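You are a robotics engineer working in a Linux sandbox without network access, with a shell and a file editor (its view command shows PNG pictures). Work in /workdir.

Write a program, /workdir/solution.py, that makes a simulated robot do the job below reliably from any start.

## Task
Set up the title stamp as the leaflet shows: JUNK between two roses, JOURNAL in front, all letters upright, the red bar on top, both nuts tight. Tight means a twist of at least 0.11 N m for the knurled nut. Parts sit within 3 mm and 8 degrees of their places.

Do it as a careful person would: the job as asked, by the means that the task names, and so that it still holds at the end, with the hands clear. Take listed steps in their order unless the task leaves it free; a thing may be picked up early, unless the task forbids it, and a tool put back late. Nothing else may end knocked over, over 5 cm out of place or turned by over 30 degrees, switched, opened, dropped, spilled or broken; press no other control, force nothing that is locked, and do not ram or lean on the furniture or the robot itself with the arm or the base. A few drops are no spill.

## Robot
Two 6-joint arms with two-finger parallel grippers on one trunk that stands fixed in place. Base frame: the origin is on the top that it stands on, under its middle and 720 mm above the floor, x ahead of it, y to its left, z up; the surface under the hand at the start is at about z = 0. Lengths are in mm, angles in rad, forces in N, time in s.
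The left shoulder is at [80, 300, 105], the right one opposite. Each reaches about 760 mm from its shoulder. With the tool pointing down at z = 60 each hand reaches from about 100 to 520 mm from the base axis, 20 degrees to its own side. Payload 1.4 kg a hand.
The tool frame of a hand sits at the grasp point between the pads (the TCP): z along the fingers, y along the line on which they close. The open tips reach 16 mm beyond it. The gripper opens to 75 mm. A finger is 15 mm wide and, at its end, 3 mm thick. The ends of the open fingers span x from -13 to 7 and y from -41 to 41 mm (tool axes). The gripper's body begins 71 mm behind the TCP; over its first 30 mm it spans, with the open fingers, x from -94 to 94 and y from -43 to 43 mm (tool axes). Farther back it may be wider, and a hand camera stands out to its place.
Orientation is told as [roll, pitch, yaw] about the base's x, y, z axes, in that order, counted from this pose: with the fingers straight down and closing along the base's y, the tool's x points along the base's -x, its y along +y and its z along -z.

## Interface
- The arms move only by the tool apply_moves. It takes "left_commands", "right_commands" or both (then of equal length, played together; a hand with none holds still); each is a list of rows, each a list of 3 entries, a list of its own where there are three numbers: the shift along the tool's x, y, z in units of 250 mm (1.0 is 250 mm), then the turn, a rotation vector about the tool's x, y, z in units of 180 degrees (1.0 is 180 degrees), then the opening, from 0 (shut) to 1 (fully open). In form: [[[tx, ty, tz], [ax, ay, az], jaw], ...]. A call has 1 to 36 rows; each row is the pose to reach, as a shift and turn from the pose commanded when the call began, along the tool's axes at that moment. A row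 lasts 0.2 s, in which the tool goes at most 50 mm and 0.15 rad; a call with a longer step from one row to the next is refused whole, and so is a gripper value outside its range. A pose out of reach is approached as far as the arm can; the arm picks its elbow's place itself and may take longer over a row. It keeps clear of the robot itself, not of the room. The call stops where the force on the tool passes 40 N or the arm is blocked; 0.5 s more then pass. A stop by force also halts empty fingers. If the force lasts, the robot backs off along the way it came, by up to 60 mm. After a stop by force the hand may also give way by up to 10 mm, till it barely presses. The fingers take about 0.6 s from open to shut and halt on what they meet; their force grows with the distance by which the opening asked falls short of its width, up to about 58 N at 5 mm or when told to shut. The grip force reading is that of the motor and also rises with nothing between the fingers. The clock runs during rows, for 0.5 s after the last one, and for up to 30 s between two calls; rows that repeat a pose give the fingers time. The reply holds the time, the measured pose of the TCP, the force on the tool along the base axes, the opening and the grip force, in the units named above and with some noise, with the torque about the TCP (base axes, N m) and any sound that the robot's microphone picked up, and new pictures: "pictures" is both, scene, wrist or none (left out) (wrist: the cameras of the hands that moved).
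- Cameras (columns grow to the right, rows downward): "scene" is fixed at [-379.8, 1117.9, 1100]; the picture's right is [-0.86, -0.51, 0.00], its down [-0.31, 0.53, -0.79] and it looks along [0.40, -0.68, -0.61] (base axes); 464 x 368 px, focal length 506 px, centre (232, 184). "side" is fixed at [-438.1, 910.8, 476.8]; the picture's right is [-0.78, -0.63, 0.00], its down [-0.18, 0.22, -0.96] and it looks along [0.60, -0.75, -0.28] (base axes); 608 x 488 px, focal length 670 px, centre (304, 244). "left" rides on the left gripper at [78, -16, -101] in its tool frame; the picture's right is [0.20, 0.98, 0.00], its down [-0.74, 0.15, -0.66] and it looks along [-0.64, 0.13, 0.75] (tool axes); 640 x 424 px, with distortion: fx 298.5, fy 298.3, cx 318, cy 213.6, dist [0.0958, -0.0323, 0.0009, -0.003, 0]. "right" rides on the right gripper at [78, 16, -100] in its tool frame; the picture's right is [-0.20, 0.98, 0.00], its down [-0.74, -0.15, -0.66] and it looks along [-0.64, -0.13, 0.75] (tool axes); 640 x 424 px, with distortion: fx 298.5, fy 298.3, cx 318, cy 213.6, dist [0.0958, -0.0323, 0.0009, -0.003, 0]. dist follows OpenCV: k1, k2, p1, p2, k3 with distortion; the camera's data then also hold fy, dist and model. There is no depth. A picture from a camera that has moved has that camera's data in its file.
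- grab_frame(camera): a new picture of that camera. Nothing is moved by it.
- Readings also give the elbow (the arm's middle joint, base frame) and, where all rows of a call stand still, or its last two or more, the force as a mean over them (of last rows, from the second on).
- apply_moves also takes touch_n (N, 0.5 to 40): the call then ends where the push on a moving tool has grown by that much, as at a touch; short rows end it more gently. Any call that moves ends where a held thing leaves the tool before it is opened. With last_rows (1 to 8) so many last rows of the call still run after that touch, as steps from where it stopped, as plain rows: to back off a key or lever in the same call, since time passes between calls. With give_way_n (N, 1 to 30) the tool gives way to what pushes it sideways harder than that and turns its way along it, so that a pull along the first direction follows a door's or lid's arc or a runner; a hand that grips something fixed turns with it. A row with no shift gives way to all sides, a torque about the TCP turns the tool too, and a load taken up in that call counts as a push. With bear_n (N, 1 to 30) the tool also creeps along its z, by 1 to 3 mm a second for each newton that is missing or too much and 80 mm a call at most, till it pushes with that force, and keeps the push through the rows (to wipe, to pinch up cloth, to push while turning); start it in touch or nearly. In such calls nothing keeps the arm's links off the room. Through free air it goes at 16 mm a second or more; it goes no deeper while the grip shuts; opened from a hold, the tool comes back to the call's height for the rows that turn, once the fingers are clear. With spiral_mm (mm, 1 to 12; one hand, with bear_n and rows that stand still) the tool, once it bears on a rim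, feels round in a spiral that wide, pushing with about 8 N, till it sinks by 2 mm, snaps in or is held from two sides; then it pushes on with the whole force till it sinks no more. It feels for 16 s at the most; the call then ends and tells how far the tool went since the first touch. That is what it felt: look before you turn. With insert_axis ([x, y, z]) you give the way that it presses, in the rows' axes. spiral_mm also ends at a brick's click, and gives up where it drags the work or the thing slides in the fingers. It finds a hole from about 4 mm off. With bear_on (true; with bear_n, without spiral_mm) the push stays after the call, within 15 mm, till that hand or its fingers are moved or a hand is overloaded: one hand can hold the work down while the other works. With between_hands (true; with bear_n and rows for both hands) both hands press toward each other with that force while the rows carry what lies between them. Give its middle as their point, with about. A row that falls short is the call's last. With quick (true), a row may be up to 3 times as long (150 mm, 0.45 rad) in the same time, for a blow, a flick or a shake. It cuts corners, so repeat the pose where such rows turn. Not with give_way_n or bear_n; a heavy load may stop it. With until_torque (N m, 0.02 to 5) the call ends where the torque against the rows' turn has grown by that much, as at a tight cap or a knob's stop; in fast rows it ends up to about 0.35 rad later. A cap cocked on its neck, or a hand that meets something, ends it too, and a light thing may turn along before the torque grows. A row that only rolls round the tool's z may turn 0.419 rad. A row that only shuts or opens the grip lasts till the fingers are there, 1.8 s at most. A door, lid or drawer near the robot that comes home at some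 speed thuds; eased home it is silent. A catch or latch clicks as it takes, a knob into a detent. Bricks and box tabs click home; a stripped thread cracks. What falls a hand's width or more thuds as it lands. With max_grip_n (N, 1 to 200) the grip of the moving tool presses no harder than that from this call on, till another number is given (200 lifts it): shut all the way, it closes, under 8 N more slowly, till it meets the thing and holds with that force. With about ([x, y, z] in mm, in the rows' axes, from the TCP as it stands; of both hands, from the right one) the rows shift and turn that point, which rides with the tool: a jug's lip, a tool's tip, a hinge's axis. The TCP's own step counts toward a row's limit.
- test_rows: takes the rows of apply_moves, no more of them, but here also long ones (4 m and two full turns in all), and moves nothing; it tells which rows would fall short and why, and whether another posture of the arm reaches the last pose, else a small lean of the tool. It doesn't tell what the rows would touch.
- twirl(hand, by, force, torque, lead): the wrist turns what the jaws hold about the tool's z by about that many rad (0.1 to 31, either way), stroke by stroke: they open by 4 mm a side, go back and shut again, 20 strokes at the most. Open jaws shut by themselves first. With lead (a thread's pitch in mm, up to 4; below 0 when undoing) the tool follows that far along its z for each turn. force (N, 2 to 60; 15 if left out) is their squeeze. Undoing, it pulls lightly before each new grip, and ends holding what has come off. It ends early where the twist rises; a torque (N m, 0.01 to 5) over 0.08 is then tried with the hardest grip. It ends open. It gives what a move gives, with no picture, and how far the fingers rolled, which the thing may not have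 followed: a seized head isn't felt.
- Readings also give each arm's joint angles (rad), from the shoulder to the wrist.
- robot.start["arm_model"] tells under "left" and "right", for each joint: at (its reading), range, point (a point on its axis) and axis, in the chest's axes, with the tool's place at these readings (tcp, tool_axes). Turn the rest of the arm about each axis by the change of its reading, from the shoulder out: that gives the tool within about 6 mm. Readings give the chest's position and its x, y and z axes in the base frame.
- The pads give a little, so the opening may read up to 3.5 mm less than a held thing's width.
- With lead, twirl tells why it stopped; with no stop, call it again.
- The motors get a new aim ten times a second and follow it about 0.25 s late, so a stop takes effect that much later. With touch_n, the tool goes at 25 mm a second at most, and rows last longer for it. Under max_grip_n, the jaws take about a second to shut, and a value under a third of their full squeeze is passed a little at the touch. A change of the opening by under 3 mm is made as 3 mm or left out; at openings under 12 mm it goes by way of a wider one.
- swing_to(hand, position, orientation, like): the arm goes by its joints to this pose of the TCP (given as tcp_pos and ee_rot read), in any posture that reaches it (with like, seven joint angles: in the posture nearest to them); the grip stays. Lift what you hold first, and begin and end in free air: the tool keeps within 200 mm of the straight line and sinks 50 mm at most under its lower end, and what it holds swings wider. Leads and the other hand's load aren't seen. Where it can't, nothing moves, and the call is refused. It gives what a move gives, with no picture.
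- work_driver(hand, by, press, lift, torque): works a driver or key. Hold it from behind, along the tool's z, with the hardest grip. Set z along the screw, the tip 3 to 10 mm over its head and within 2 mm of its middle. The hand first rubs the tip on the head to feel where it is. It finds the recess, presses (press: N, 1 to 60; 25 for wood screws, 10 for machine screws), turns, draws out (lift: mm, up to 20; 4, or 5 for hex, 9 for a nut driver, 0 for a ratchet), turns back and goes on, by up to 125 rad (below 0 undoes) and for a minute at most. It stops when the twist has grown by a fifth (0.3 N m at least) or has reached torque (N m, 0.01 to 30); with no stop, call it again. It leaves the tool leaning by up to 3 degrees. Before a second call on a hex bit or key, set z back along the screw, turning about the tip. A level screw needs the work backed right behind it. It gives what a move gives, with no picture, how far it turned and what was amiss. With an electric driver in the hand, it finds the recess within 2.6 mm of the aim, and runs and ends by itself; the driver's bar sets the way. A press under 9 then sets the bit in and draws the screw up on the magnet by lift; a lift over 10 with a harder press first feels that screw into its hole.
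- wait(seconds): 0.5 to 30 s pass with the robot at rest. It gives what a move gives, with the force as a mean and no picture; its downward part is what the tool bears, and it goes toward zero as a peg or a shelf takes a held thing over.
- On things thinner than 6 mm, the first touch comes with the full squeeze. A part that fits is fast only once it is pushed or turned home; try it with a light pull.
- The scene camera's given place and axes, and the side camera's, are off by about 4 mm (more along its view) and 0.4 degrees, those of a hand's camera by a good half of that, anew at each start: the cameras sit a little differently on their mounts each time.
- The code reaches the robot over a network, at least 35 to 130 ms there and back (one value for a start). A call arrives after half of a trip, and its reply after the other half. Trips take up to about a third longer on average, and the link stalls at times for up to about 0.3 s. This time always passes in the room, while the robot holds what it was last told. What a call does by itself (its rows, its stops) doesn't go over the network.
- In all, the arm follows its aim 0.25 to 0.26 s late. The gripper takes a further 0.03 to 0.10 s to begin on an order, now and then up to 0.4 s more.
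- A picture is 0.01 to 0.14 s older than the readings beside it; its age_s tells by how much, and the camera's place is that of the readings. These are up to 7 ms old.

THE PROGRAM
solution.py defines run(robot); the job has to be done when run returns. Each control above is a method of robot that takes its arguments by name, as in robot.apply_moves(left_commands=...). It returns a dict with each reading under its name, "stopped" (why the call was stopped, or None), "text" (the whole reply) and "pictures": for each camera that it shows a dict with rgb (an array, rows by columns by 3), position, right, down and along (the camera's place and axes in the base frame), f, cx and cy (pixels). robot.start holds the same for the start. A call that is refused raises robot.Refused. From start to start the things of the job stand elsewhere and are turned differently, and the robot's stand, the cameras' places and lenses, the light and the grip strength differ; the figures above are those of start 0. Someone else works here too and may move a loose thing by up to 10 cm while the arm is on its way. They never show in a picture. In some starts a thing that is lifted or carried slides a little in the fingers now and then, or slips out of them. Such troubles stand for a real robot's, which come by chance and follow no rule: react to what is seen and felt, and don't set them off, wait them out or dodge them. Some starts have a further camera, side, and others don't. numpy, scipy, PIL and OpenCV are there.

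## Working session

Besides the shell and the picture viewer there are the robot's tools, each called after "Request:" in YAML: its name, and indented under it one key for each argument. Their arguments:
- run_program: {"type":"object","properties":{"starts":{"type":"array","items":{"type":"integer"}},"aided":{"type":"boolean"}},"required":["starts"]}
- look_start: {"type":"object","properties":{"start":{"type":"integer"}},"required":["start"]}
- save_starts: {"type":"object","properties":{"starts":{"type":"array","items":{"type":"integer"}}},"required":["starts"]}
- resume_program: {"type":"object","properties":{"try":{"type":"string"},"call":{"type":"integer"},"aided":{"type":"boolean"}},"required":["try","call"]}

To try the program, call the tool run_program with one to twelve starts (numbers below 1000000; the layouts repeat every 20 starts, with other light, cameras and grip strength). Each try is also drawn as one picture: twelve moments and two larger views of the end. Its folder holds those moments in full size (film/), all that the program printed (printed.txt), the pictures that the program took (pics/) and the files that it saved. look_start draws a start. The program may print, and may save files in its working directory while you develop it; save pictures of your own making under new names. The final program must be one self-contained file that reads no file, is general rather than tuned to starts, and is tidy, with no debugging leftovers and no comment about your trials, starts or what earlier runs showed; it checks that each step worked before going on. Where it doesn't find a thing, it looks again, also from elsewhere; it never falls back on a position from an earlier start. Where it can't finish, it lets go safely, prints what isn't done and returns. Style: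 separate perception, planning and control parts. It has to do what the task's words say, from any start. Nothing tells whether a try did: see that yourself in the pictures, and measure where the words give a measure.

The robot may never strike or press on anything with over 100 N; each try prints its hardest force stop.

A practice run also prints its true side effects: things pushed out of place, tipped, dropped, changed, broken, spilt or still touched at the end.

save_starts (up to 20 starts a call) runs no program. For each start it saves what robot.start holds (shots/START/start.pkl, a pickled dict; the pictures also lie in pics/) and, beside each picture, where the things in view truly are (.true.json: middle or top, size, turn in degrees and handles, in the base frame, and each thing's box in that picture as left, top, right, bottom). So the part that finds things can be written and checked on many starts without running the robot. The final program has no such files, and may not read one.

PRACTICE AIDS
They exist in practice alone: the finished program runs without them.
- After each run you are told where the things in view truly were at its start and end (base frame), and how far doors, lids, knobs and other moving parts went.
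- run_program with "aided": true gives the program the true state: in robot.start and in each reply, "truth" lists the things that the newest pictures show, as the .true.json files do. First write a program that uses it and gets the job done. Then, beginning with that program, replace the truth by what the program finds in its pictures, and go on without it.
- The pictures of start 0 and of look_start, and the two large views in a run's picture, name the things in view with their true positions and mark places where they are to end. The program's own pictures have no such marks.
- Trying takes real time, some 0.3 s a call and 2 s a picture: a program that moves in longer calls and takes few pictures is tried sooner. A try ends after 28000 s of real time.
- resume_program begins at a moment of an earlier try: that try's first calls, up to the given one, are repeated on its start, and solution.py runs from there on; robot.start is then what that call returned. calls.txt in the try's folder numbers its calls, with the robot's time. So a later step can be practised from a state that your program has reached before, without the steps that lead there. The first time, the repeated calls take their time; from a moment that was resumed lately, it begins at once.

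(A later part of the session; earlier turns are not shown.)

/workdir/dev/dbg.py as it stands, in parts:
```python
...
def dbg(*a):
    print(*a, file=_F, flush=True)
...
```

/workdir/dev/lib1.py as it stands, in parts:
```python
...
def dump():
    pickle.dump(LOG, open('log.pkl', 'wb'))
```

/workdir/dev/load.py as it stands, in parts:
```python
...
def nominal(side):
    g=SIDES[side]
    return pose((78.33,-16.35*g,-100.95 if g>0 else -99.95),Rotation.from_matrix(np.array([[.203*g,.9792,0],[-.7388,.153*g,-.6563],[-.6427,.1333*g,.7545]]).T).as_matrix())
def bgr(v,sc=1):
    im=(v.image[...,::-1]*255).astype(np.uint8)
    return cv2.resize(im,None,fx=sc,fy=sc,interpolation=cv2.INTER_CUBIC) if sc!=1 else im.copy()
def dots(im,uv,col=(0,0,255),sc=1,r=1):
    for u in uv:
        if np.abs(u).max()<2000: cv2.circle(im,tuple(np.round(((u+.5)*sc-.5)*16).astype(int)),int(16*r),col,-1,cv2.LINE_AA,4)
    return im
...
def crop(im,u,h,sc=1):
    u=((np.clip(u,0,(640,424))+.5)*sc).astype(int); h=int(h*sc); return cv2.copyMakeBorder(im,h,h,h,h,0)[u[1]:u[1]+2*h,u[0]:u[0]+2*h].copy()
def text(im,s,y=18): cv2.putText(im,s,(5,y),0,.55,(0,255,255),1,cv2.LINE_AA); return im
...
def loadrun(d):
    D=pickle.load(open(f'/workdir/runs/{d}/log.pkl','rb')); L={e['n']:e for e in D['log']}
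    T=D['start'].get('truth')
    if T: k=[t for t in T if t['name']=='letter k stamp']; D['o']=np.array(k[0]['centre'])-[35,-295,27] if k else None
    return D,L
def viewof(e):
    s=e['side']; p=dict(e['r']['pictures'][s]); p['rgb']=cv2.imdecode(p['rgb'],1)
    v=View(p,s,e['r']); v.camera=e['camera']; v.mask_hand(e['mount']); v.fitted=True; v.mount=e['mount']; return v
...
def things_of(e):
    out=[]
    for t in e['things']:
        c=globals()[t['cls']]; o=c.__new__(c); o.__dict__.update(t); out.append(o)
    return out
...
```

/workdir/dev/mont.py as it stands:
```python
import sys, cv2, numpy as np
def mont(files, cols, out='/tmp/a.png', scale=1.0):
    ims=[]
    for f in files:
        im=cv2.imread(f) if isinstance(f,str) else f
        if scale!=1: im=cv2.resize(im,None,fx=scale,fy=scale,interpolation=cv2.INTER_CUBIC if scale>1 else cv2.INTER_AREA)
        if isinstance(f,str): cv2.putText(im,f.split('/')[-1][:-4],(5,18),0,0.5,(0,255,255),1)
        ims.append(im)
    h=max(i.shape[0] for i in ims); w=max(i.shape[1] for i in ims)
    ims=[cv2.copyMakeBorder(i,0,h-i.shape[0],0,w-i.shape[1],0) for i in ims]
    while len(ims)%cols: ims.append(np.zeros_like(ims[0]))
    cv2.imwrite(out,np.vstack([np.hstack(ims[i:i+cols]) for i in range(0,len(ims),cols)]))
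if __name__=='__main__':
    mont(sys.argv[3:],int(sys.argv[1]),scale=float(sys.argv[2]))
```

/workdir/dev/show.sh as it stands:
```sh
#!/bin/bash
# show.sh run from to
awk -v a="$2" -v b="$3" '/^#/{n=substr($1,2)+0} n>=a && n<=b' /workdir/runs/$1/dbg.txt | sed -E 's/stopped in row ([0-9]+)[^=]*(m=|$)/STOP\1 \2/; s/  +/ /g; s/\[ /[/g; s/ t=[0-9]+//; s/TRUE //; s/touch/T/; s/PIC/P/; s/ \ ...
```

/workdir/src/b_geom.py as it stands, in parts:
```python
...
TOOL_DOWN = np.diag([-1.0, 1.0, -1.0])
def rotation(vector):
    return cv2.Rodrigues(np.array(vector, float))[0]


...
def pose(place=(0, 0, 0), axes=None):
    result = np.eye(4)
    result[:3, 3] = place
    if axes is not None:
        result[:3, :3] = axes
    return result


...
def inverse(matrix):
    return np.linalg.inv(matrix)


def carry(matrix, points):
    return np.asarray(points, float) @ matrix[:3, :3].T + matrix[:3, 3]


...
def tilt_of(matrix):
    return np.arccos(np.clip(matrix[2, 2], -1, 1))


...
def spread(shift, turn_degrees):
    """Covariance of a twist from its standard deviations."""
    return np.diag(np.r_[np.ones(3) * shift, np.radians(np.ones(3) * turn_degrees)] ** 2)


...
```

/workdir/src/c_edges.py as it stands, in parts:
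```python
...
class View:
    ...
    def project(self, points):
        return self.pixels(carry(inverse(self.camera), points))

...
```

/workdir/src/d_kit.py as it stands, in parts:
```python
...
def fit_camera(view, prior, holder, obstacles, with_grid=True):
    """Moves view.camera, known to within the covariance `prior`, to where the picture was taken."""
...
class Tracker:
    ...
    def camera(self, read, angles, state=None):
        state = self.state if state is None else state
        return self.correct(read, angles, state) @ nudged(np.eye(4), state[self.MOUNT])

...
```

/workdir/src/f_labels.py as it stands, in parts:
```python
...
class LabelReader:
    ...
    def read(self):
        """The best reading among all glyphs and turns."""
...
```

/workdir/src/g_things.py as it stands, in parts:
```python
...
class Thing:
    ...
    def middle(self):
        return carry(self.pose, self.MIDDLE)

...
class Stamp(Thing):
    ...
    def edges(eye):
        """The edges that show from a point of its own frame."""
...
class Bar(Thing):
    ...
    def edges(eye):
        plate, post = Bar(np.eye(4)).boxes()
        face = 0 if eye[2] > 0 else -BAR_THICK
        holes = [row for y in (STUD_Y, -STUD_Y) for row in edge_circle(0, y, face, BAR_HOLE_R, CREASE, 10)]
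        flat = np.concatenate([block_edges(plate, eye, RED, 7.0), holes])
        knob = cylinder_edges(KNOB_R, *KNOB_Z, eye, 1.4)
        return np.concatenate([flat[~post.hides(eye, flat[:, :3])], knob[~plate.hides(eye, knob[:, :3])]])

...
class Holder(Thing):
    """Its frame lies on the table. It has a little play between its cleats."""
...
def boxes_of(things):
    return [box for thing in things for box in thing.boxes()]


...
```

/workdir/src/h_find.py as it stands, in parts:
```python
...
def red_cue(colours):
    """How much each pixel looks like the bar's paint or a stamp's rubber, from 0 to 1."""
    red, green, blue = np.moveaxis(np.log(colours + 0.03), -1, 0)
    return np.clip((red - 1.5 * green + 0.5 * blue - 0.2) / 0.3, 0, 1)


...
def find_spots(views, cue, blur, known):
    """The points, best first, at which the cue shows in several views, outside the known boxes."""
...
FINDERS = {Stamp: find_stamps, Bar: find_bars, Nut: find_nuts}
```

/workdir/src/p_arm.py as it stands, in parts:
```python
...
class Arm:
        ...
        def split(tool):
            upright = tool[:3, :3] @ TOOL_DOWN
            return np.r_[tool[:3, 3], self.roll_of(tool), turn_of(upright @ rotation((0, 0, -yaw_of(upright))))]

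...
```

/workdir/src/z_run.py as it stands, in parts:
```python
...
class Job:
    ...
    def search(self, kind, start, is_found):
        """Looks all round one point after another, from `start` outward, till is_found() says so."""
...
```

```bash
cd /workdir && dev/show.sh 021_start25 126 182 165 | grep -v '^#1[3-5][0-9] l P' 
```

```text
#126 l P [-23. 247.5 102.6] y=-90 [-0.1 -0.1] F=[-0.8,1.0,-1.6] w=13.3 m=[-23.1 244.7 54.8] d=[0. 0.4 0.2] tilt 1 vs 0
NOTE DROP stamp O at [-22.8 223.6 102.8]
#127 l [-22.1 224.1 103.8] y=-92 [-0.3 -0.1] F=[-2.1,1.2,-1.0] w=13.3 
#128 l [-22. 223.7 103.6] y=-92 [-0.3 0.1] F=[-0.9,1.7,-0.5] w=17.1 
#129 l [-22.2 223.6 103.6] y=-92 [-0.3 0.1] F=[-0.4,1.4,-1.2] w=0.0 
SETBACK the stamp O slipped out
#131 l [-22. 40.8 104.7] y=-90 [0.2 -0.4] F=[-0.5,-0.4,-0.3] w=8.0 
#148 l [-65.3 322.2 139.1] y=3 [-0.1 -0.2] F=[-1.6,-0.5,-1.1] w=0.0 
#149 r P [-27.9 -45.8 130.9] y=-16 [0. -0.3] F=[-2.0,-1.7,-0.7] w=0.0 
#150 r P [-28.9 -48.2 131.] y=47 [-0.1 -0.] F=[0.7,0.7,0.3] w=0.0 
#151 r P [-25.8 -50.2 130.1] y=110 [0.3 0.2] F=[1.6,1.1,0.6] w=0.0 
#152 r [-64.2 -284.4 139.8] y=-3 [-0. -0.4] F=[-0.3,-1.3,-0.8] w=0.0 
NOTE found stamp at [-49.2 232.4 18.9] tilt 106 missing 1>0 d=[0.2 -0.4 0.1] tilt 106 vs 106
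== stamp left [-68.4 238.4 13.1] -> [96.8 280.5 13.] tilt 106>90 slant 11>6 w14+12 cost 10.6 holder [-0. -0. 0.] wall 341
#161 l P [-59.3 233.3 54.3] y=-16 [3.6 -10.1] F=[1.1,0.7,1.8] w=25.8 
#162 l T P [-59.5 234.9 24.5] y=-15 [4.5 -10.2] F=[-1.3,1.5,-1.4] w=25.8 
#163 l T P [-56.1 233.7 26.9] y=-16 [4.5 -10.4] F=[-1.3,0.5,-0.4] w=25.8 
#164 l T P [-56.7 234.9 26.9] y=-15 [4.3 -10.3] F=[0.2,0.0,-0.5] w=25.8 
#165 l P [-57.9 235.6 27.] y=-15 [4.2 -10.] F=[0.0,0.4,-0.2] w=13.3 
#166 l P [-57.4 236.8 77.1] y=-15 [4.2 -9.9] F=[0.2,0.4,-1.4] w=13.3 m=[-28.1 229.6 74.1] d=[-1.4 1. 0.7] tilt 106 vs 106
#167 l P [111.1 276.5 37.5] y=-30 [1. 5.5] F=[-0.7,-0.1,1.2] w=13.3 m=[135.8 262.7 26.6] d=[-1.5 0.9 1.6] tilt 91 vs 91
#168 l P [110.2 273.5 35.1] y=-30 [-0. 6.1] F=[-2.7,1.4,-0.9] w=13.3 m=[134.6 259.5 23.9] d=[-1.4 1. 1.1] tilt 90 vs 90
#169 l T [107.6 273.7 23.4] y=-30 [-0.1 6.5] F=[-0.6,-0.2,2.4] w=13.3 STOP5 
#170 l [107.1 273.4 23.5] y=-30 [-0.2 6.5] F=[1.9,0.2,1.4] w=20.5 
#171 l P [108.5 272.3 48.5] y=-30 [-0.2 6.4] F=[0.2,0.0,-1.7] w=20.5 
#172 l P [114. 275.3 128.4] y=-67 [0.1 0.3] F=[1.6,-0.8,-1.1] w=0.0 
#173 l P [110.3 269.4 130.3] y=-5 [0. 0.] F=[1.8,-0.9,1.3] w=0.0 
#174 l P [112.3 264. 129.5] y=59 [0.4 0.3] F=[0.9,-0.7,-0.4] w=0.0 
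#175 l P [124. 231. 129.5] y=-74 [-0.3 -0.1] F=[1.7,0.1,0.0] w=0.0 
#176 l P [119.4 224.3 130.2] y=-12 [0. -2.6] F=[1.6,-0.3,0.6] w=0.0 
#177 l P [123.2 221.3 129.1] y=51 [-0.2 -0.2] F=[0.2,-0.3,-1.1] w=0.0 
#178 l P [111.4 275.9 130.5] y=-66 [0. -0.] F=[-1.7,-0.5,-1.1] w=0.0 
#179 l P [108.9 270.8 131.8] y=-5 [0. -0.5] F=[0.4,0.4,0.6] w=0.0 
#180 l P [109.5 265.4 128.7] y=59 [0.5 0.1] F=[2.6,-0.7,1.5] w=0.0 
#181 l P [123.7 320.2 130.9] y=-59 [0. -0.3] F=[0.9,-0.2,0.3] w=0.0 
#182 l P [121.5 312.6 131.4] y=3 [0. -0.3] F=[-1.7,-0.8,0.2] w=0.0 
```

```bash
cd /workdir && export OMP_NUM_THREADS=1 && cat > /tmp/cut.py <<'EOF'
# keep only some calls of a big log: cut.py run a-b a-b ...
import pickle,sys,os
d=sys.argv[1]; D=pickle.load(open(f'/workdir/runs/{d}/log.pkl','rb'))
keep=set()
for r in sys.argv[2:]:
    a,b=map(int,r.split('-')); keep|=set(range(a,b+1))
D['log']=[e for e in D['log'] if e['n'] in keep]
pickle.dump(D,open(f'/workdir/runs/{d}/log.pkl','wb')); print(d,len(D['log']))
EOF
ls -la runs/021_start{17,21,22,25,32,36}/log.pkl | awk '{print $5/1e6,$9}'; ls runs/021_start25 | head; ls runs/021_start25/pics | wc -l
```

```text
1054.16 runs/021_start17/log.pkl
376.254 runs/021_start21/log.pkl
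127.243 runs/021_start22/log.pkl
604.452 runs/021_start25/log.pkl
493.687 runs/021_start32/log.pkl
1187.71 runs/021_start36/log.pkl
calls.txt
dbg.txt
film
film.png
log.pkl
pics
printed.txt
solution.py
4808
```

```bash
cd /workdir && export OMP_NUM_THREADS=1 && python3 /tmp/cut.py 021_start17 1-500 1171-1500; python3 /tmp/cut.py 021_start25 1-330; python3 /tmp/cut.py 021_start36 1-600 1270-1470; python3 /tmp/cut.py 021_start21 1-480; python3 /tmp/cut.py 021_start32 1-900; cat /tmp/d2.py | head -50
```

```text
021_start17 830
021_start36 801
021_start21 480
021_start32 900
exec(open('/workdir/dev/load.py').read())
cases=pickle.load(open('/tmp/drops.pkl','rb')); ims=[]
sel=[int(a) for a in sys.argv[1:]] or range(len(cases))
for i in sel:
    c=cases[i]
    V=[viewof(e) for e in c['E']][:3]; sc=Scene(); sc.things=things_of(c['E'][0]); t0=time.time()
    o=c['E'][0]['r']['truth']; D=None
    key='bar' if 'bar' in c['name'] else 'nut' if 'nut' in c['name'] else 'stamp'
    res={'bar':find_bars,'nut':find_nuts,'stamp':find_stamps}[key](V,sc.boxes())
    me=[t for e in c['E'] for t in e['r']['truth'] if key in t['name'] and t['tilt']==c['tilt'] and t['yaw']==c['yaw']]
    org=min((np.array(t['centre'])-c['c'] for t in me),key=lambda o:abs(o[2])+abs((o[0]-25)%50)+abs((o[1]-30)%50))
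    T=[t for e in c['E'] for t in e['r']['truth'] if key in t['name']]
    s=f"{i} {c['name'][-3:]} t{c['tilt']} z{c['c'][2]:.0f}"; hit=False
    for t in res:
        mid=carry(t.pose,(0,0,12)) if key=='bar' else t.middle()
        tr=min(T,key=lambda q:np.linalg.norm(q['centre']-org-mid)); d=np.linalg.norm(tr['centre']-org-mid); mine=np.linalg.norm(mid-c['c'])<6; hit|=mine
        dt=np.degrees(tilt_of(t.pose))-tr['tilt']
        if key=='nut' and abs(dt)>90: dt=180-np.degrees(tilt_of(t.pose))-tr['tilt']
        if d>1.5 or abs(dt)>4: s+=f" | {'*' if mine else ''}{getattr(t,'glyph','')} d{d:.1f} dt{dt:.0f}"
    if '|' in s or not hit: print(s,'' if hit else 'MISS',len(res),f'{time.time()-t0:.0f}s',flush=True)
    if len(sys.argv)>1:
        for k,v in enumerate(V):
            im=bgr(v,1)
            for t in res: drawfit(fit_lying(V,t,spread(.01,.01),sc.obstacles()),1,im,k)
            ims.append(text(im[:340],s[:50]))
if ims: mont(ims,3,scale=.75)Traceback (most recent call last):
  File "/tmp/cut.py", line 3, in <module>
    d=sys.argv[1]; D=pickle.load(open(f'/workdir/runs/{d}/log.pkl','rb'))
                     ~~~~~~~~~~~^^^^^^^^^^^^^^^^^^^^^^^^^^^^^^^^^^^^^^^^^
EOFError: Ran out of input
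```

```bash
cd /workdir && export OMP_NUM_THREADS=1 && cat > /tmp/g3.py <<'EOF'
# g3.py run kind a b c : run the finder on these views and draw the result
exec(open('/workdir/dev/load.py').read())
D,L=loadrun(sys.argv[1]); o=D['o']; kind=globals()[sys.argv[2]]; ims=[]
for grp in sys.argv[3:]:
    ns=list(map(int,grp.split(','))); V=[viewof(L[n]) for n in ns]; T=things_of(L[ns[-1]]); known=boxes_of(T)
    t0=time.time(); F=FINDERS[kind](V,known)
    print(grp,[(str(f),f.middle().round(1),round(np.degrees(tilt_of(f.pose)))) for f in F],f'{time.time()-t0:.0f}s')
    key={Stamp:'stamp',Nut:'nut',Bar:'bar'}[kind]; odd=[]
    for t in L[ns[1]]['r']['truth']:
        c=np.array(t['centre'])-o
        if key in t['name'] and min([np.linalg.norm(x.middle()-c) for x in T if isinstance(x,kind)]+[99])>5: print('  true',t['name'],c.round(1),t['tilt']); odd.append(c)
    for v,n in zip(V,ns):
        im=bgr(v,2)
        for f in F:
            e=f.edges(carry(inverse(f.pose),v.camera[:3,3])); dots(im,v.project(carry(f.pose,e[:,:3])),(0,255,0),2)
        c=odd[0] if odd else (F[0].middle() if F else L[n]['tool'][:3,3]*(1,1,0))
        ims.append(text(crop(im,v.project(c),110 if kind is not Bar else 200,2),str(n)))
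mont(ims,3,scale=1 if kind is not Bar else .55)
EOF
python3 /tmp/g3.py 021_start25 Stamp 172,173,174 175,176,177
```

```text
Traceback (most recent call last):
  File "/tmp/g3.py", line 3, in <module>
    D,L=loadrun(sys.argv[1]); o=D['o']; kind=globals()[sys.argv[2]]; ims=[]
        ~~~~~~~^^^^^^^^^^^^^
  File "<string>", line 41, in loadrun
EOFError: Ran out of input
```

```bash
cd /workdir && rm runs/021_start25/log.pkl; ls runs/021_start25/pics | sed -n '200,206p'; sed -n '172,176p' runs/021_start25/calls.txt | cut -c1-200; f=$(ls runs/021_start25/pics/*.json | sed -n '100p'); echo $f; cat $f | head -c 900
```

```text
1052_right.png
1054_left.json
1054_left.png
1055_left.json
1055_left.png
1056_left.json
1056_left.png
172 325.6 s apply_moves
173 328.2 s apply_moves
174 330.9 s apply_moves
175 336.3 s apply_moves
176 339.0 s apply_moves
runs/021_start25/pics/1052_right.json
{"position": [263.1, -387.9, 233.7], "right": [-0.6314, 0.7755, 0.0123], "down": [0.6148, 0.4908, 0.6173], "along": [0.4727, 0.3972, -0.7866], "f": 298.5, "cx": 318.0, "cy": 213.6, "fy": 298.3, "dist": [0.0958, -0.0323, 0.0009, -0.003, 0], "model": "radial", "age_s": 0.044}
```

```bash
cd /workdir && export OMP_NUM_THREADS=1 && cat > /tmp/g4.py <<'EOF'
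# rebuild a small log for 021_start25 from its pictures
exec(open('/workdir/dev/load.py').read())
import json,re,os
d='/workdir/runs/021_start25'; log=[]
P={int(l.split()[0][1:]):l for l in open(d+'/dbg.txt') if l.startswith('#')}
print(sorted(f for f in os.listdir(d+'/pics') if f.endswith('png') and f[:2] in('17',) and f[3]=='_'))
for n in range(172,181):
    m=re.search(r'PIC \[([^\]]*)\] y=(\S+) \[([^\]]*)\]',P[n]); xyz=np.array(m[1].split(),float); yaw=np.radians(float(m[2])); ln=np.radians(np.array(m[3].split(),float))
    tool=pose(xyz,rotation((0,0,yaw))@rotation((*ln,0))@TOOL_DOWN)
    p=json.load(open(f'{d}/pics/{n:03d}_left.json')); im=cv2.imread(f'{d}/pics/{n:03d}_left.png')[...,::-1]; p['rgb']=cv2.imencode('.png',im)[1]
    e=dict(n=n,side='left',tool=tool,camera=tool@nominal('left'),mount=nominal('left'),things=[],holder=np.eye(4),r={'left_width':0.,'left_joint angles':[0]*7,'pictures':{'left':p},'truth':[dict(name='o stamp',centre=[113,271,13],tilt=90)]})
    v=viewof(e); f=fit_camera(v,spread(3,.7),Holder(),[]); e['camera']=v.camera; print(n,round(f.support,2),end=' ')
    log.append(e)
pickle.dump(dict(start={'truth':[dict(name='letter k stamp',centre=[35,-295,27])]},log=log),open(d+'/log.pkl','wb'))
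EOF
python3 /tmp/g4.py && python3 /tmp/g3.py 021_start25 Stamp 172,173,174 175,176,177 | cut -c1-400
```

```text
['170_left.png', '171_left.png', '173_left.png', '175_left.png', '177_left.png', '179_left.png']Traceback (most recent call last):
  File "/tmp/g4.py", line 10, in <module>
    p=json.load(open(f'{d}/pics/{n:03d}_left.json')); im=cv2.imread(f'{d}/pics/{n:03d}_left.png')[...,::-1]; p['rgb']=cv2.imencode('.png',im)[1]
                ~~~~^^^^^^^^^^^^^^^^^^^^^^^^^^^^^^^
FileNotFoundError: [Errno 2] No such file or directory: '/workdir/runs/021_start25/pics/172_left.json'
```

```bash
cd /workdir && export OMP_NUM_THREADS=1 && python3 - <<'EOF'
import json,glob,os
for f in sorted(glob.glob('runs/021_start25/pics/*_left.json'),key=lambda f:int(os.path.basename(f).split('_')[0]))[:140]:
    n=int(os.path.basename(f).split('_')[0]); p=json.load(open(f))
    if 110<n<140: print(n,p['position'],p['along'])
EOF
```

```text
112 [286.5, 64.8, 170.7] [0.1379, -0.7168, -0.6836]
```

```bash
cd /workdir && export OMP_NUM_THREADS=1 && python3 - <<'EOF'
import json,glob,os
for f in sorted(glob.glob('runs/021_start25/pics/*_left.json'),key=lambda f:int(os.path.basename(f).split('_')[0])):
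    n=int(os.path.basename(f).split('_')[0]); p=json.load(open(f))
    if 168<n<215: print(n,p['position'],p['along'])
EOF
```

```text
169 [177.9, -6.2, 228.9] [0.603, 0.2807, -0.7467]
170 [333.4, 113.8, 233.6] [-0.0105, -0.6508, -0.7592]
171 [250.6, 76.8, 225.7] [0.6141, -0.3624, -0.7012]
173 [253.5, -15.7, 228.1] [0.5833, 0.3451, -0.7352]
175 [221.2, 101.9, 237.0] [-0.2672, -0.5708, -0.7764]
177 [133.6, 93.9, 235.7] [0.4031, -0.5035, -0.7642]
179 [98.3, 12.1, 229.7] [0.6522, 0.1387, -0.7452]
187 [259.1, 199.7, 236.8] [-0.0049, -0.6284, -0.7779]
188 [180.2, 155.0, 233.2] [0.5707, -0.2781, -0.7726]
189 [186.3, 66.1, 228.8] [0.5257, 0.4083, -0.7463]
190 [205.9, 290.9, 235.1] [0.2066, -0.5876, -0.7823]
193 [147.8, 226.2, 233.1] [0.6329, -0.0668, -0.7714]
194 [179.9, 143.4, 228.5] [0.3596, 0.5613, -0.7454]
196 [123.9, 217.4, 139.7] [0.7741, -0.0107, -0.633]
197 [123.7, 216.6, 110.0] [0.7755, 0.0095, -0.6312]
198 [126.5, 216.9, 111.7] [0.7794, 0.0017, -0.6265]
200 [126.0, 216.6, 112.1] [0.7776, 0.0099, -0.6286]
201 [125.3, 217.0, 112.8] [0.7741, 0.0132, -0.633]
202 [125.8, 218.2, 162.4] [0.7747, 0.0156, -0.6321]
203 [322.4, 271.8, 149.1] [0.5361, -0.1243, -0.835]
204 [323.5, 269.4, 148.1] [0.5192, -0.1359, -0.8438]
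207 [322.2, 268.6, 162.6] [0.5149, -0.1365, -0.8463]
208 [348.0, 317.3, 234.1] [0.3502, -0.5062, -0.788]
209 [310.4, 237.8, 233.0] [0.6261, 0.1077, -0.7723]
211 [365.2, 166.8, 227.1] [0.1878, 0.6407, -0.7444]
212 [366.5, 279.1, 234.8] [0.2842, -0.5521, -0.7838]
213 [314.5, 204.1, 229.3] [0.6706, 0.0191, -0.7416]
214 [365.4, 127.4, 226.4] [0.278, 0.6112, -0.7411]
```

```bash
cd /workdir && export OMP_NUM_THREADS=1 && sed -i 's/^for n in range(172,181):/for n,k in zip(range(172,178),(208,209,211,212,213,214)):/; s/{n:03d}_left/{k:03d}_left/g' /tmp/g4.py && python3 /tmp/g4.py && python3 /tmp/g3.py 021_start25 Stamp 172,173,174 175,176,177 | cut -c1-400
```

```text
['170_left.png', '171_left.png', '173_left.png', '175_left.png', '177_left.png', '179_left.png']
172 0.68 173 0.91 174 0.84 175 0.69 176 0.89 177 0.84 172,173,174 [] 1s
  true o stamp [113 271  13] 90
175,176,177 [('stamp', array([113.2, 270.9,  12.5]), 89)] 2s
  true o stamp [113 271  13] 90
```

View /tmp/a.png

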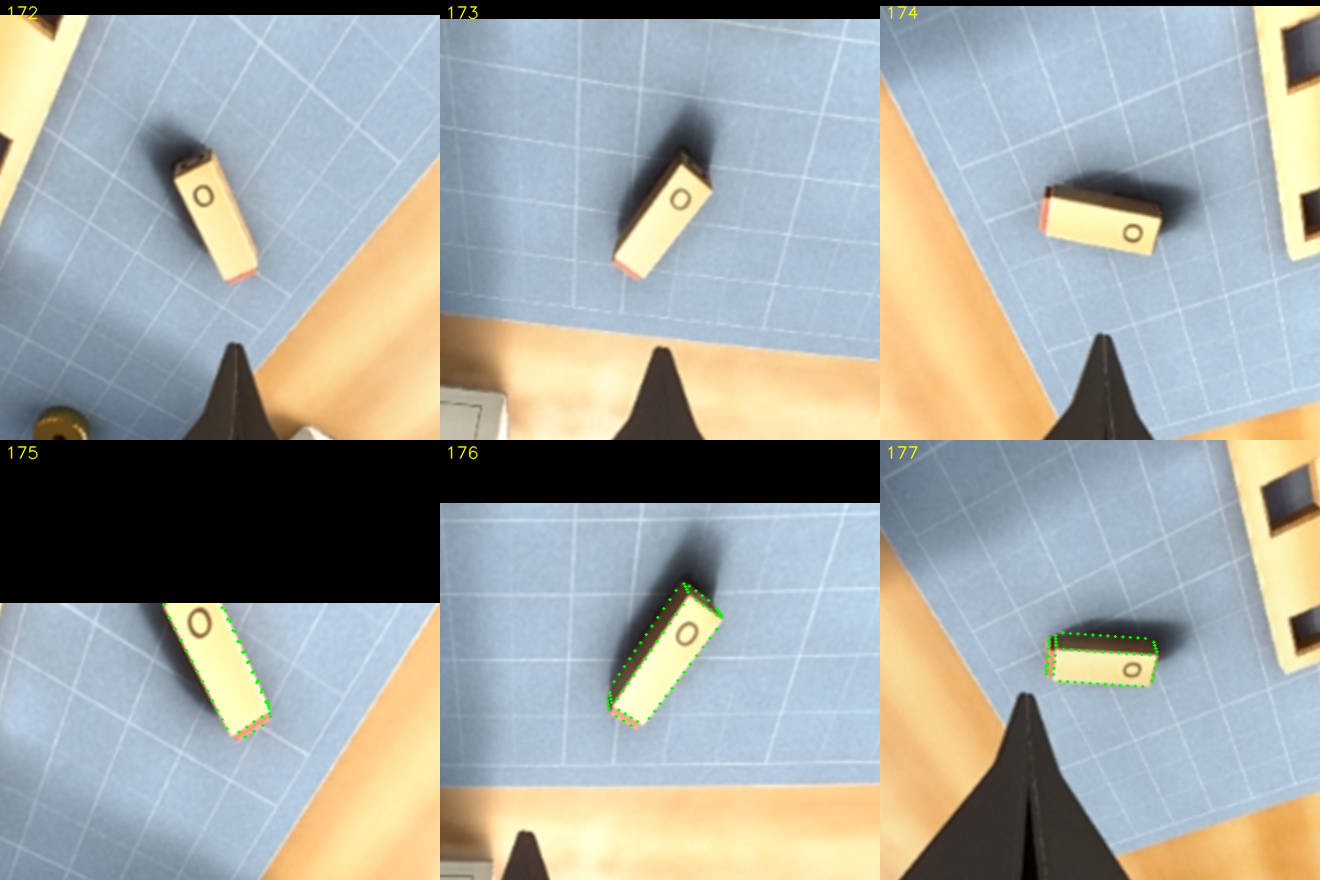

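```bash
cd /workdir && export OMP_NUM_THREADS=1 && cat > /tmp/g5.py <<'EOF'
exec(open('/workdir/dev/load.py').read())
D,L=loadrun(sys.argv[1]); o=D['o']; ims=[]
for grp in sys.argv[2:]:
    ns=list(map(int,grp.split(','))); V=[viewof(L[n]) for n in ns]; T=things_of(L[ns[-1]]); known=boxes_of(T)
    print('spots',np.round(find_spots(V,red_cue,2,known)[:8]).tolist())
    for t in L[ns[1]]['r']['truth']:
        c=np.array(t['centre'])-o
        if 'stamp' in t['name'] and min([np.linalg.norm(x.middle()-c) for x in T if isinstance(x,Stamp)]+[99])>5: print('  true',t['name'],c.round(1),t['tilt'],t.get('yaw')); cc=c
    for v in V:
        u=v.project(cc); ims.append(crop(bgr(v,3),u,55,3))
    for v in V:
        w=copy.copy(v); w.image=np.repeat(red_cue(v.image)[...,None],3,2); ims.append(crop(bgr(w,3),v.project(cc),55,3))
mont(ims,6,scale=.7)
EOF
python3 /tmp/g5.py 021_start25 172,173,174; cp /tmp/a.png /tmp/a1.png; dev/show.sh 021_start17 227 250 90 | cut -c1-60 | tr '\n' ' '
```

```text
spots []
  true o stamp [113 271  13] 90 None
#227 r P [-24.2 -6.1 106.2] y=90 [-0.2 -0.3] F=[-1.5,-1.6,-1 SETBACK the stamp R slipped out #228 r [-23.4 -6. 104.2] y=90 [-0.2 -0.] F=[1.3,2.9,1.0] w=8 #229 r P [-24.9 -7.4 104.2] y=90 [-0.1 -0.] F=[0.8,0.8,0.4]  #230 r [-65. -371.3 140.6] y=1 [-0.1 -0.2] F=[0.9,0.8,-0.4]  #231 l P [-21.9 5.5 130.6] y=-116 [0.1 -0.1] F=[-1.0,2.9,-2. #232 l P [-26.5 3.4 129.2] y=-55 [0. 0.] F=[1.3,-0.1,-0.2] w #233 l P [-28.2 1.7 129.3] y=9 [0.2 0.1] F=[2.0,-2.7,1.7] w= #234 l P [-21.6 52.1 129.4] y=-111 [-0.3 0.] F=[2.7,-1.8,1.0 #235 l P [-28.2 46.9 131.2] y=-49 [-0. -0.2] F=[-2.5,1.9,-1. #236 l P [-29.2 44.9 128.6] y=14 [0.4 0.] F=[2.4,-2.1,1.3] w #237 l P [-21. -39.7 129.8] y=-120 [2.4 -1.5] F=[-1.2,0.7,-0 #238 l P [-26.7 -40.2 127.8] y=-59 [0.4 -5.7] F=[-1.2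,1.1,-1 #239 l P [-29.8 -44.1 129.6] y=4 [-2.6 -1.3] F=[-2.6,1.8,-1. #240 l P [52.1 49.8 129.8] y=-102 [-0.2 0.] F=[1.7,-2.7,1.1] #241 l P [46.5 48.4 131.2] y=-39 [0.1 -2.8] F=[2.6,-2.6,1.5] #242 l P [45.5 43.7 129.4] y=24 [-0.2 -0.] F=[2.4,-2.3,1.2]  #243 l P [52.4 -39. 131.1] y=-111 [5.1 -2.6] F=[2.7,-2.8,0.3 #244 l P [47.6 -40.5 129.5] y=-50 [0.3 -8.4] F=[2.4,-1.6,2.4 #245 l P [45.2 -46.3 129.5] y=14 [-5.2 -2.6] F=[2.5,-0.9,-0. #247 l P [-97. 48.7 129.7] y=-124 [0.1 -0.1] F=[0.7,-1.5,0.6 #248 l P [-102.2 48.4 130.6] y=-62 [0.1 -0.3] F=[-0.5,0.6,-0 #250 l P [-103.2 45.6 130.6] y=1 [0.2 -0.] F=[1.0,-1.1,-0.4] 
```

View /tmp/a1.png

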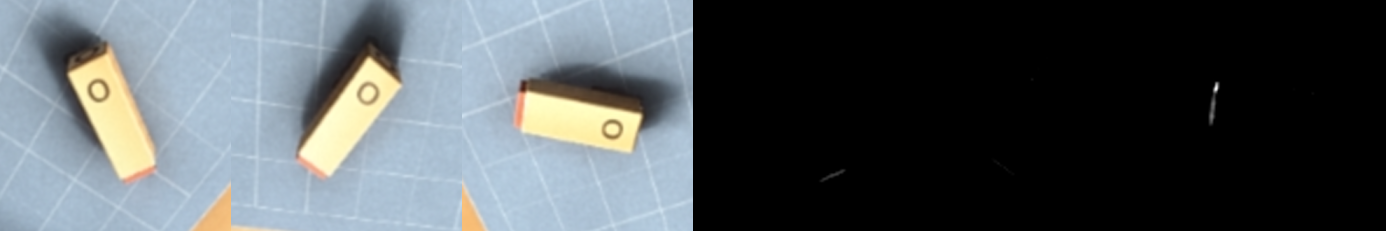

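```bash
cd /workdir && export OMP_NUM_THREADS=1 && dev/show.sh 021_start17 251 500 90 | awk '{gsub(/[\[\]]/," "); if ($4>20 && $4<140 && $5<-30 && $5>-150) printf "%s(%d,%d) ",$1,$4,$5}'; echo; dev/show.sh 021_start21 326 345 70 | tr '\n' ' '
```

```text
#275(45,-132) #276(45,-139) #277(49,-141) #287(129,-37) #288(119,-43) #289(120,-48) #294(123,-133) #295(120,-139) #296(125,-140) #376(52,-37) #377(46,-41) #378(46,-45) #388(126,-35) #389(120,-41) #390(121,-45) #395(82,-73) #396(82,-79) #397(87,-79) #398(45,-132) #399(46,-139) #400(49,-141) #414(123,-128) #415(120,-139) #416(123,-142) 
#326 l P [108.1 -0. 68.9] y=0 [0.6 -0.3] F=[-1.8,1.2,-1.9] w=21.9 m=[1 NOTE DROP pressure bar at [4.7 -0. 106.5] #327 l [5.8 -0.7 104.1] y=0 [0.3 -0.7] F=[2.6,-2.4,0.7] w=21.9  #328 l [6.1 -0.8 104.2] y=0 [0.3 -0.7] F=[0.0,0.6,-1.5] w=25.8  #329 l [6.1 -0.6 104.3] y=0 [0.3 -0.7] F=[1.2,-1.4,-0.5] w=0.0  #330 l P [-0.9 -1.5 107.1] y=-0 [0.3 -0.6] F=[2.2,-1.9,1.1] w=0.0 m=[1 SETBACK the pressure bar slipped out #331 l [-1.5 -0.9 107.] y=-0 [0.5 -0.7] F=[0.3,0.5,-0.3] w=8.0  #332 l P [-1.2 -1.8 107.7] y=-0 [0.4 -0.7] F=[-1.7,2.8,-0.4] w=8.0  #333 l P [3.7 4.6 130.3] y=-112 [-0. 0.4] F=[-0.8,0.9,-1.8] w=0.0  #334 l P [-2.1 2.3 130.7] y=-50 [0.2 0.1] F=[0.1,-0.9,1.4] w=0.0  #335 l P [-3.3 -2.9 128.9] y=14 [0.3 0.2] F=[1.0,-1.4,0.8] w=0.0  #336 l [-63.7 279.5 141.8] y=3 [-0. -0.2] F=[0.9,-1.0,0.6] w=0.0  #337 r P [-29. -45.8 128.2] y=-10 [0.3 0.1] F=[-2.6,-2.3,-1.7] w=0.0  #338 r P [-27.6 -48.7 131.6] y=52 [0.3 0.] F=[-1.9,-3.2,-0.4] w=0.0  #339 r P [-24.3 -51. 129.5] y=116 [0.4 0.4] F=[0.9,1.1,-0.2] w=0.0  #340 r [-74.8 -347. 140.2] y=-3 [-0. -0.3] F=[1.7,-0.7,0.7] w=0.0  #341 r [-74.9 -346.8 140.3] y=-3 [-0.1 -0.3] F=[1.5,-0.9,0.9] w=0.0  #342 l P [-23.4 49.4 129.1] y=-110 [0. -0.1] F=[-1.8,2.3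,-0.7] w=0.0  #343 l P [-28.5 49.4 130.2] y=-48 [-0.1 -0.1] F=[0.0,-1.0,-0.4] w=0.0  #344 l P [-29.9 43.3 129.4] y=16 [0.1 0.2] F=[2.4,-1.9,1.6] w=0.0  #345 l [-65. 277.9 139.] y=3 [0.1 -0.5] F=[1.5,0.8,0.8] w=0.0  
```

```bash
cd /workdir && export OMP_NUM_THREADS=1 && python3 /tmp/g3.py 021_start17 Stamp 275,276,277 287,288,289 | cut -c1-300; cp /tmp/a.png /tmp/a1.png; dev/show.sh 021_start17 386 398 60 | tr '\n' ' '
```

```text
275,276,277 [] 1s
  true letter r stamp [ 87. -77.  23.] 118
  true letter a stamp [-34. 145.  27.] 34
287,288,289 [] 4s
  true letter r stamp [ 87. -77.  23.] 118
  true letter a stamp [-34. 145.  27.] 34
#386 l P [-27.6 48.2 130.1] y=-49 [0. -0.3] F=[1.2,-2.0,1.1] #387 l P [-30.4 44.3 128.7] y=14 [0.2 0.1] F=[1.4,-2.2,0.7]  #388 l P [126.9 -35.7 133.5] y=-104 [12.7 -6.6] F=[-0.1,-1.0 #389 l P [120.9 -41.2 127.] y=-43 [0.2 -16.9] F=[3.0,-2.2,1. #390 l P [121. -45.7 128.6] y=21 [-12.8 -6.4] F=[3.7,-3.3,0. #391 l P [126.5 49.1 130.7] y=-95 [5.3 -2.8] F=[3.2,-3.1,2.0 #392 l P [122.1 47.6 131.1] y=-32 [0.3 -8.8] F=[-1.9,1.3,-1. #393 l P [119.8 42.8 129.1] y=31 [-5.2 -2.5] F=[3.3,-2.5,0.6 #394 l [-55.2 273.1 141.4] y=1 [-0.1 -0.4] F=[1.6,0.0,0.3] w #395 r P [82.2 -73.9 131.1] y=-21 [0.3 -0.1] F=[1.0,0.7,0.4] #396 r P [82.4 -79. 127.9] y=41 [-0.1 -2.4] F=[0.2,-0.4,-0.1 #397 r P [87.2 -79.8 129.1] y=105 [-0.1 -0.2] F=[0.5,-0.6,-1 #398 r P [45. -132.3 130.7] y=-24 [-0.1 0.2] F=[0.6,1.0,1.2] 
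```

View /tmp/a1.png

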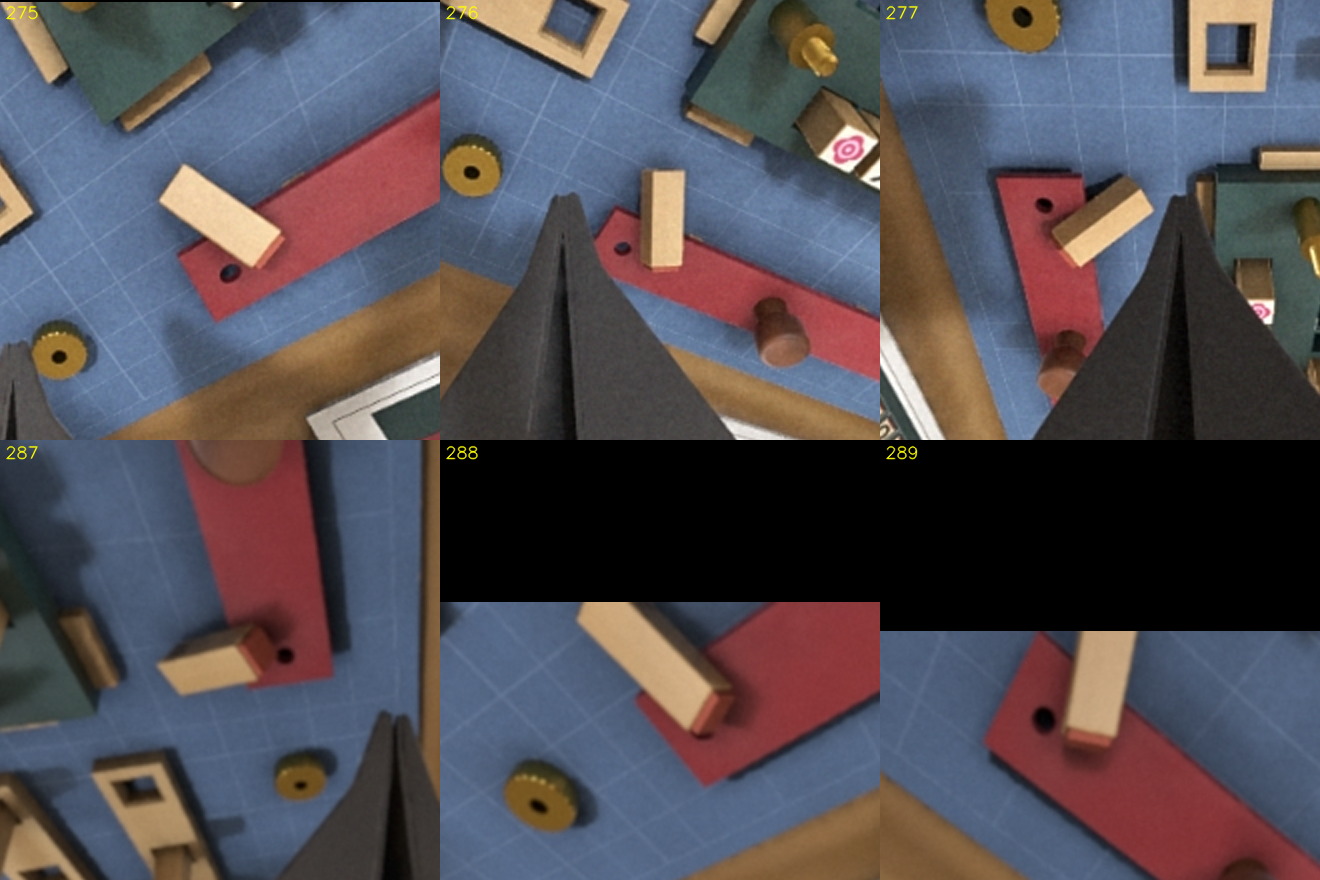

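```bash
cd /workdir && export OMP_NUM_THREADS=1 && cat > /tmp/g6.py <<'EOF'
# history of a thing's true place: g6.py run key
exec(open('/workdir/dev/load.py').read())
D,L=loadrun(sys.argv[1]); o=D['o']
for key in sys.argv[2:]:
    seen=[]; out=[]
    for n,e in L.items():
        if e.get('camera') is None: continue
        for t in e['r'].get('truth') or []:
            if key in t['name'] and t['centre'][2]-o[2]<70:
                c=np.r_[np.array(t['centre'])-o,t['tilt']/3]
                if not any(np.linalg.norm(c-s)<3 for s in seen): seen.append(c); out.append(f"#{n} {c[:3].round(0).astype(int).tolist()} t{t['tilt']} y{t['yaw']}")
    print(key,' '.join(out[:22]))
EOF
python3 /tmp/g6.py 021_start32 nut; python3 /tmp/g6.py 021_start36 'letter n'; python3 /tmp/g6.py 021_start17 'letter a'; dev/show.sh 021_start32 572 760 120 | grep -E '^(==|SETB|NOTE)'; dev/show.sh 021_start36 160 340 120 | grep -E '^(==|SETB)' 
```

```text
nut #1 [105, 156, 12] t0 y-90.0 #1 [105, -156, 12] t0 y-90.0 #225 [108, -155, 12] t0 y-91.0 #226 [114, -155, 12] t0 y-94.0 #227 [115, -154, 59] t0 y-94.0 #232 [191, -146, 11] t90 y48.0 #664 [104, 157, 34] t0 y-98.0 #687 [-1, 82, 65] t0 y-128.0 #713 [0, 82, 62] t0 y63.0 #740 [0, 82, 59] t0 y62.0
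letter n #1 [-25, 195, 27] t0 y0.0 #1 [35, 245, 27] t0 y0.0 #104 [-20, 180, 36] t0 y-6.0 #171 [20, -10, 49] t1 y-91.0 #172 [20, -9, 43] t0 y-90.0 #174 [21, -10, 28] t0 y-90.0 #216 [-21, 164, 36] t36 y0.0 #1276 [-19, 155, 29] t67 y-18.0 #1279 [-21, -27, 44] t67 y2.0 #1280 [-21, -29, 48] t66 y2.0 #1282 [-22, -26, 47] t67 y2.0 #1286 [-21, -30, 31] t67 y2.0 #1288 [-21, -33, 29] t90 y0.0 #1422 [-20, -36, 29] t91 y1.0
letter a #1 [-25, 145, 27] t0 y-90.0 #21 [-34, 145, 27] t34 y-90.0 #1317 [-42, 146, 21] t115 y-90.0 #1327 [-41, 146, 69] t115 y-90.0 #1328 [116, 270, 26] t94 y-1.0 #1332 [114, 269, 13] t90 y0.0 #1442 [118, 268, 58] t89 y0.0 #1443 [112, 274, 39] t7 y31.0 #1444 [114, 271, 38] t6 y30.0 #1447 [113, 274, 27] t0 y31.0
NOTE found pressure bar at [69.5 0.5 18.8] tilt 123 missing 1>0 d=[-0.6 -0.2 -0.] tilt 124 vs 123
== pressure bar left [51.5 -0.1 30.6] -> [94. 300. 22.8] tilt 123>102 slant 4>18 w22+12 cost 3.9 holder [-0.6 -0. 0.3] w
NOTE found pressure bar at [114.9 298.9 18.] tilt 102 missing 1>0 d=[-0.6 0.1 -0.] tilt 102 vs 102
== pressure bar left [93.9 299. 22.5] -> [101.2 262. 22.] tilt 102>48 slant 18>36 w22+12 cost 14.2 holder [-0.5 -0. 0.3]
NOTE found pressure bar at [99.1 262.1 36.3] tilt 18 missing 1>0 d=[0.4 0.4 -0.3] tilt 18 vs 18
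== pressure bar left [93.4 258.8 15.8] -> [-0.5 -0. 53.] tilt 18>0 slant 8>10 w22+16 cost 2.6 holder [-0.5 -0. 0.3] wall
SETBACK the pressure bar slipped out
NOTE found pressure bar at [31.1 84.2 66.5] tilt 16 missing 1>0 d=[0. 0.5 0.6] tilt 16 vs 16
== pressure bar left [30.8 78.2 45.8] -> [-0.5 -0. 53.] tilt 16>0 slant 16>0 w22+16 cost 2.5 holder [-0.5 -0. 0.3] wall 
== knurled nut left [105.1 155.9 17.] -> [-0.8 81.9 70.5] tilt 0>0 slant 0>0 w24+14 cost 1.0 holder [-0.4 -0.1 0.3] wall
== knurled nut right [105.2 -155.7 17.] -> [-0.6 -82.3 70.5] tilt 0>0 slant 0>0 w24+14 cost 1.2 holder [-0.5 -0.3 -0.1] 
SETBACK the knurled nut isn't where it was
== stamp N left [34.6 244.7 48.] -> [20.9 -9.5 48.] tilt 0>0 slant 8>8 w14+16 cost 3.8 holder [-0.1 -0. 0.] wall 372
== stamp K right [35.1 -295.2 48.] -> [20.7 -28.7 48.] tilt 0>0 slant 8>8 w14+16 cost 3.5 holder [-0.2 -0.2 -0.1] wall 4
== rose stamp right [-24.9 -194.8 48.] -> [20.7 -47.6 48.] tilt 0>0 slant 0>0 w14+16 cost 2.2 holder [-0.4 -0.2 0.1] wal
== stamp J left [-25.1 295.4 48.] -> [-21.5 56.9 48.] tilt 0>0 slant 0>0 w14+16 cost 1.2 holder [-0.4 -0.1 0.1] wall 463
SETBACK the stamp J slipped out
== stamp left [-65.9 195.8 13.4] -> [116.9 268.9 48.5] tilt 89>6 slant 35>48 w14+12 cost 20.5 holder [-0.4 -0.1 0.1] wal
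== stamp J left [110.2 271.4 48.] -> [-21.5 56.9 48.] tilt 0>0 slant 0>0 w14+16 cost 3.7 holder [-0.4 -0.1 0.1] wall 628
== stamp O left [-25. 245.1 48.] -> [-21.1 38. 48.] tilt 0>0 slant 0>0 w14+16 cost 1.1 holder [-0. 0. 0.] wall 665
== stamp U left [35.1 144.9 48.] -> [-70. 30. 48.] tilt 0>0 slant 0>0 w14+16 cost 8.1 holder [-0.1 0. 0.] wall 688
== stamp U right [-70. 30. 48.] -> [-21.2 18.9 48.] tilt 0>0 slant 0>0 w14+16 cost 3.1 holder [-0.2 -0. 0.1] wall 711
== stamp R right [35.1 -144.8 48.] -> [-21. -0.2 48.] tilt 0>0 slant 0>0 w14+16 cost 1.9 holder [-0. -0.2 -0.1] wall 737
== stamp N left [-20. 179.4 57.] -> [-21.2 -19.2 48.] tilt 0>0 slant 8>8 w14+16 cost 3.5 holder [-0.1 -0.3 -0.1] wall 76
SETBACK the stamp N isn't where it was
```

```bash
cd /workdir && export OMP_NUM_THREADS=1 && dev/show.sh 021_start32 214 236 150; dev/show.sh 021_start32 596 604 170
```

```text
#214 r P [113.4 -274.9 129.9] y=74 [0.4 0.2] F=[2.3,0.2,0.1] w=0.0 
NOTE found stamp at [115.5 -270.9 12.5] tilt 91 missing 1>0 d=[-0.5 -0.1 0.5] tilt 90 vs 91
== stamp right [115.5 -249.9 12.1] -> [116.1 -268.1 48.5] tilt 91>6 slant 37>48 w14+12 cost 23.0 holder [-0.3 -0. 0.2] wall 227
#215 r P [115.7 -262.9 50.5] y=90 [0.3 36.8] F=[-0.3,0.6,0.7] w=26.0 
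#216 r T P [114.8 -263.4 31.7] y=91 [0.5 37.4] F=[0.3,-0.6,0.1] w=26.0 STOP2 
#217 r T P [114. -263.8 32.1] y=91 [0.7 37.6] F=[-1.6,-1.3,0.9] w=26.0 STOP2 
#218 r T P [112.3 -264.6 32.4] y=91 [1.7 38.] F=[-0.5,-0.8,0.5] w=26.0 STOP2 
#219 r T P [112. -264.7 31.6] y=91 [1.8 38.1] F=[-1.2,-0.6,-0.1] w=26.0 STOP2 
SETBACK the hand can't get at the stamp
#220 r [113. -262.4 30.6] y=91 [1.5 37.7] F=[0.0,-1.2,0.4] w=34.1 
#221 r P [113.2 -261.8 97.7] y=89 [-4.8 36.] F=[-1.0,-0.5,-0.2] w=34.1 
== stamp right [115.1 -249.7 11.5] -> [116.1 -268.1 48.5] tilt 91>6 slant 37>48 w14+12 cost 24.2 holder [-0.3 -0. 0.2] wall 242
#222 r P [116. -262.9 52.1] y=91 [-0.4 37.2] F=[0.8,0.3,1.5] w=26.0 
#223 r T P [114.9 -263.5 32.] y=91 [0.5 37.7] F=[1.7,1.3,2.3] w=26.0 STOP2 
#224 r T P [111.1 -265.4 32.] y=91 [1.3 38.] F=[0.3,-0.4,0.4] w=26.0 STOP2 
#225 r T P [115.6 -261.9 23.7] y=91 [0.3 37.3] F=[-1.0,-0.4,0.5] w=26.0 
#226 r P [115.9 -261.6 22.9] y=91 [0.1 37.1] F=[-2.8,-1.6,-0.1] w=15.0 
#227 r P [116.7 -261. 69.9] y=91 [-0.1 36.9] F=[0.1,1.0,-1.7] w=15.0 m=[117.2 -291.1 58.9] d=[0.1 -0.9 -45.6] tilt 90 vs 91
#228 r P(nofit) [107.4 -282.3 45.9] y=59 [0.3 -47.5] F=[-0.1,-0.3,0.9] w=15.0 m=[111.4 -275.3 14.8] d=[4.3 2.4 -22.7] tilt 90 vs 6
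#229 r P(nofit) [110.6 -278.6 49.5] y=60 [-0.3 -48.] F=[-1.6,0.2,-0.4] w=15.0 m=[114.8 -271.5 18.5] d=[1.2 -1.5 -26.4] tilt 90 vs 6
#230 r T [114. -274.9 36.1] y=61 [-0.9 -49.2] F=[-0.6,-0.7,3.5] w=15.0 
#231 r [112. -275.3 33.9] y=61 [-0.1 -49.1] F=[0.3,0.8,1.3] w=19.8 
#232 r P(nofit) [110.1 -277. 59.5] y=61 [0.1 -48.8] F=[1.1,-0.6,-1.4] w=19.8 
#233 r P [113.9 -265.4 130.] y=-52 [0.9 0.1] F=[1.9,-0.6,0.7] w=0.0 
#234 r P [109.3 -270.4 130.1] y=11 [0.2 -0.4] F=[0.1,0.0,0.5] w=0.0 
#235 r P [112.9 -276. 129.7] y=74 [0.3 0.] F=[2.2,0.1,1.5] w=0.0 
NOTE found stamp at [115. -263.7 12.3] tilt 91 missing 1>0 d=[0. -0.3 0.7] tilt 90 vs 91
== stamp left [117.1 -242.8 11.8] -> [115. 272.2 48.5] tilt 91>6 slant 37>48 w14+12 cost 32.1 holder [-0.3 -0. 0.2] wall 282
#236 r [8.8 -334.3 139.8] y=4 [-0.1 -0.3] F=[1.4,0.5,0.0] w=0.0 
#596 l P [113.3 264.9 129.3] y=60 [0.4 0.5] F=[-1.8,-0.8,-0.4] w=0.0 
NOTE found pressure bar at [99.1 262.1 36.3] tilt 18 missing 1>0 d=[0.4 0.4 -0.3] tilt 18 vs 18
== pressure bar left [93.4 258.8 15.8] -> [-0.5 -0. 53.] tilt 18>0 slant 8>10 w22+16 cost 2.6 holder [-0.5 -0. 0.3] wall 1057
#598 l P [99. 262.6 70.3] y=30 [-0.3 7.6] F=[-0.4,0.2,0.9] w=38.1 
#599 l T P [98. 261.9 41.7] y=30 [-0.2 8.7] F=[-1.9,0.5,0.7] w=38.1 
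#600 l P [98.1 261.5 41.5] y=30 [-0.4 8.7] F=[-0.6,0.2,0.4] w=21.8 
#601 l P [100.2 261.6 64.6] y=30 [-0.5 8.4] F=[2.7,-0.4,-1.1] w=21.8 m=[54.1 329.4 33.6 134.5 186.5 35.3] d=[0.1 0.3 0.4] tilt 18 vs 19
#602 l P [-5. 0.7 104.9] y=-0 [0.1 -9.4] F=[0.6,0.2,-0.1] w=0.0 STOP10 m=[-2.3 82.9 74.4 -1.9 -81.1 73.5] d=[32.9 81.2 -32.9] tilt 16 vs 1
SETBACK the pressure bar slipped out
#603 l [-5.1 0.3 105.2] y=-0 [0.1 -9.5] F=[-1.0,0.1,-0.3] w=7.9 
#604 l P [-5. 0.7 104.9] y=-0 [0.1 -9.4] F=[0.5,0.4,-0.1] w=7.9 
```

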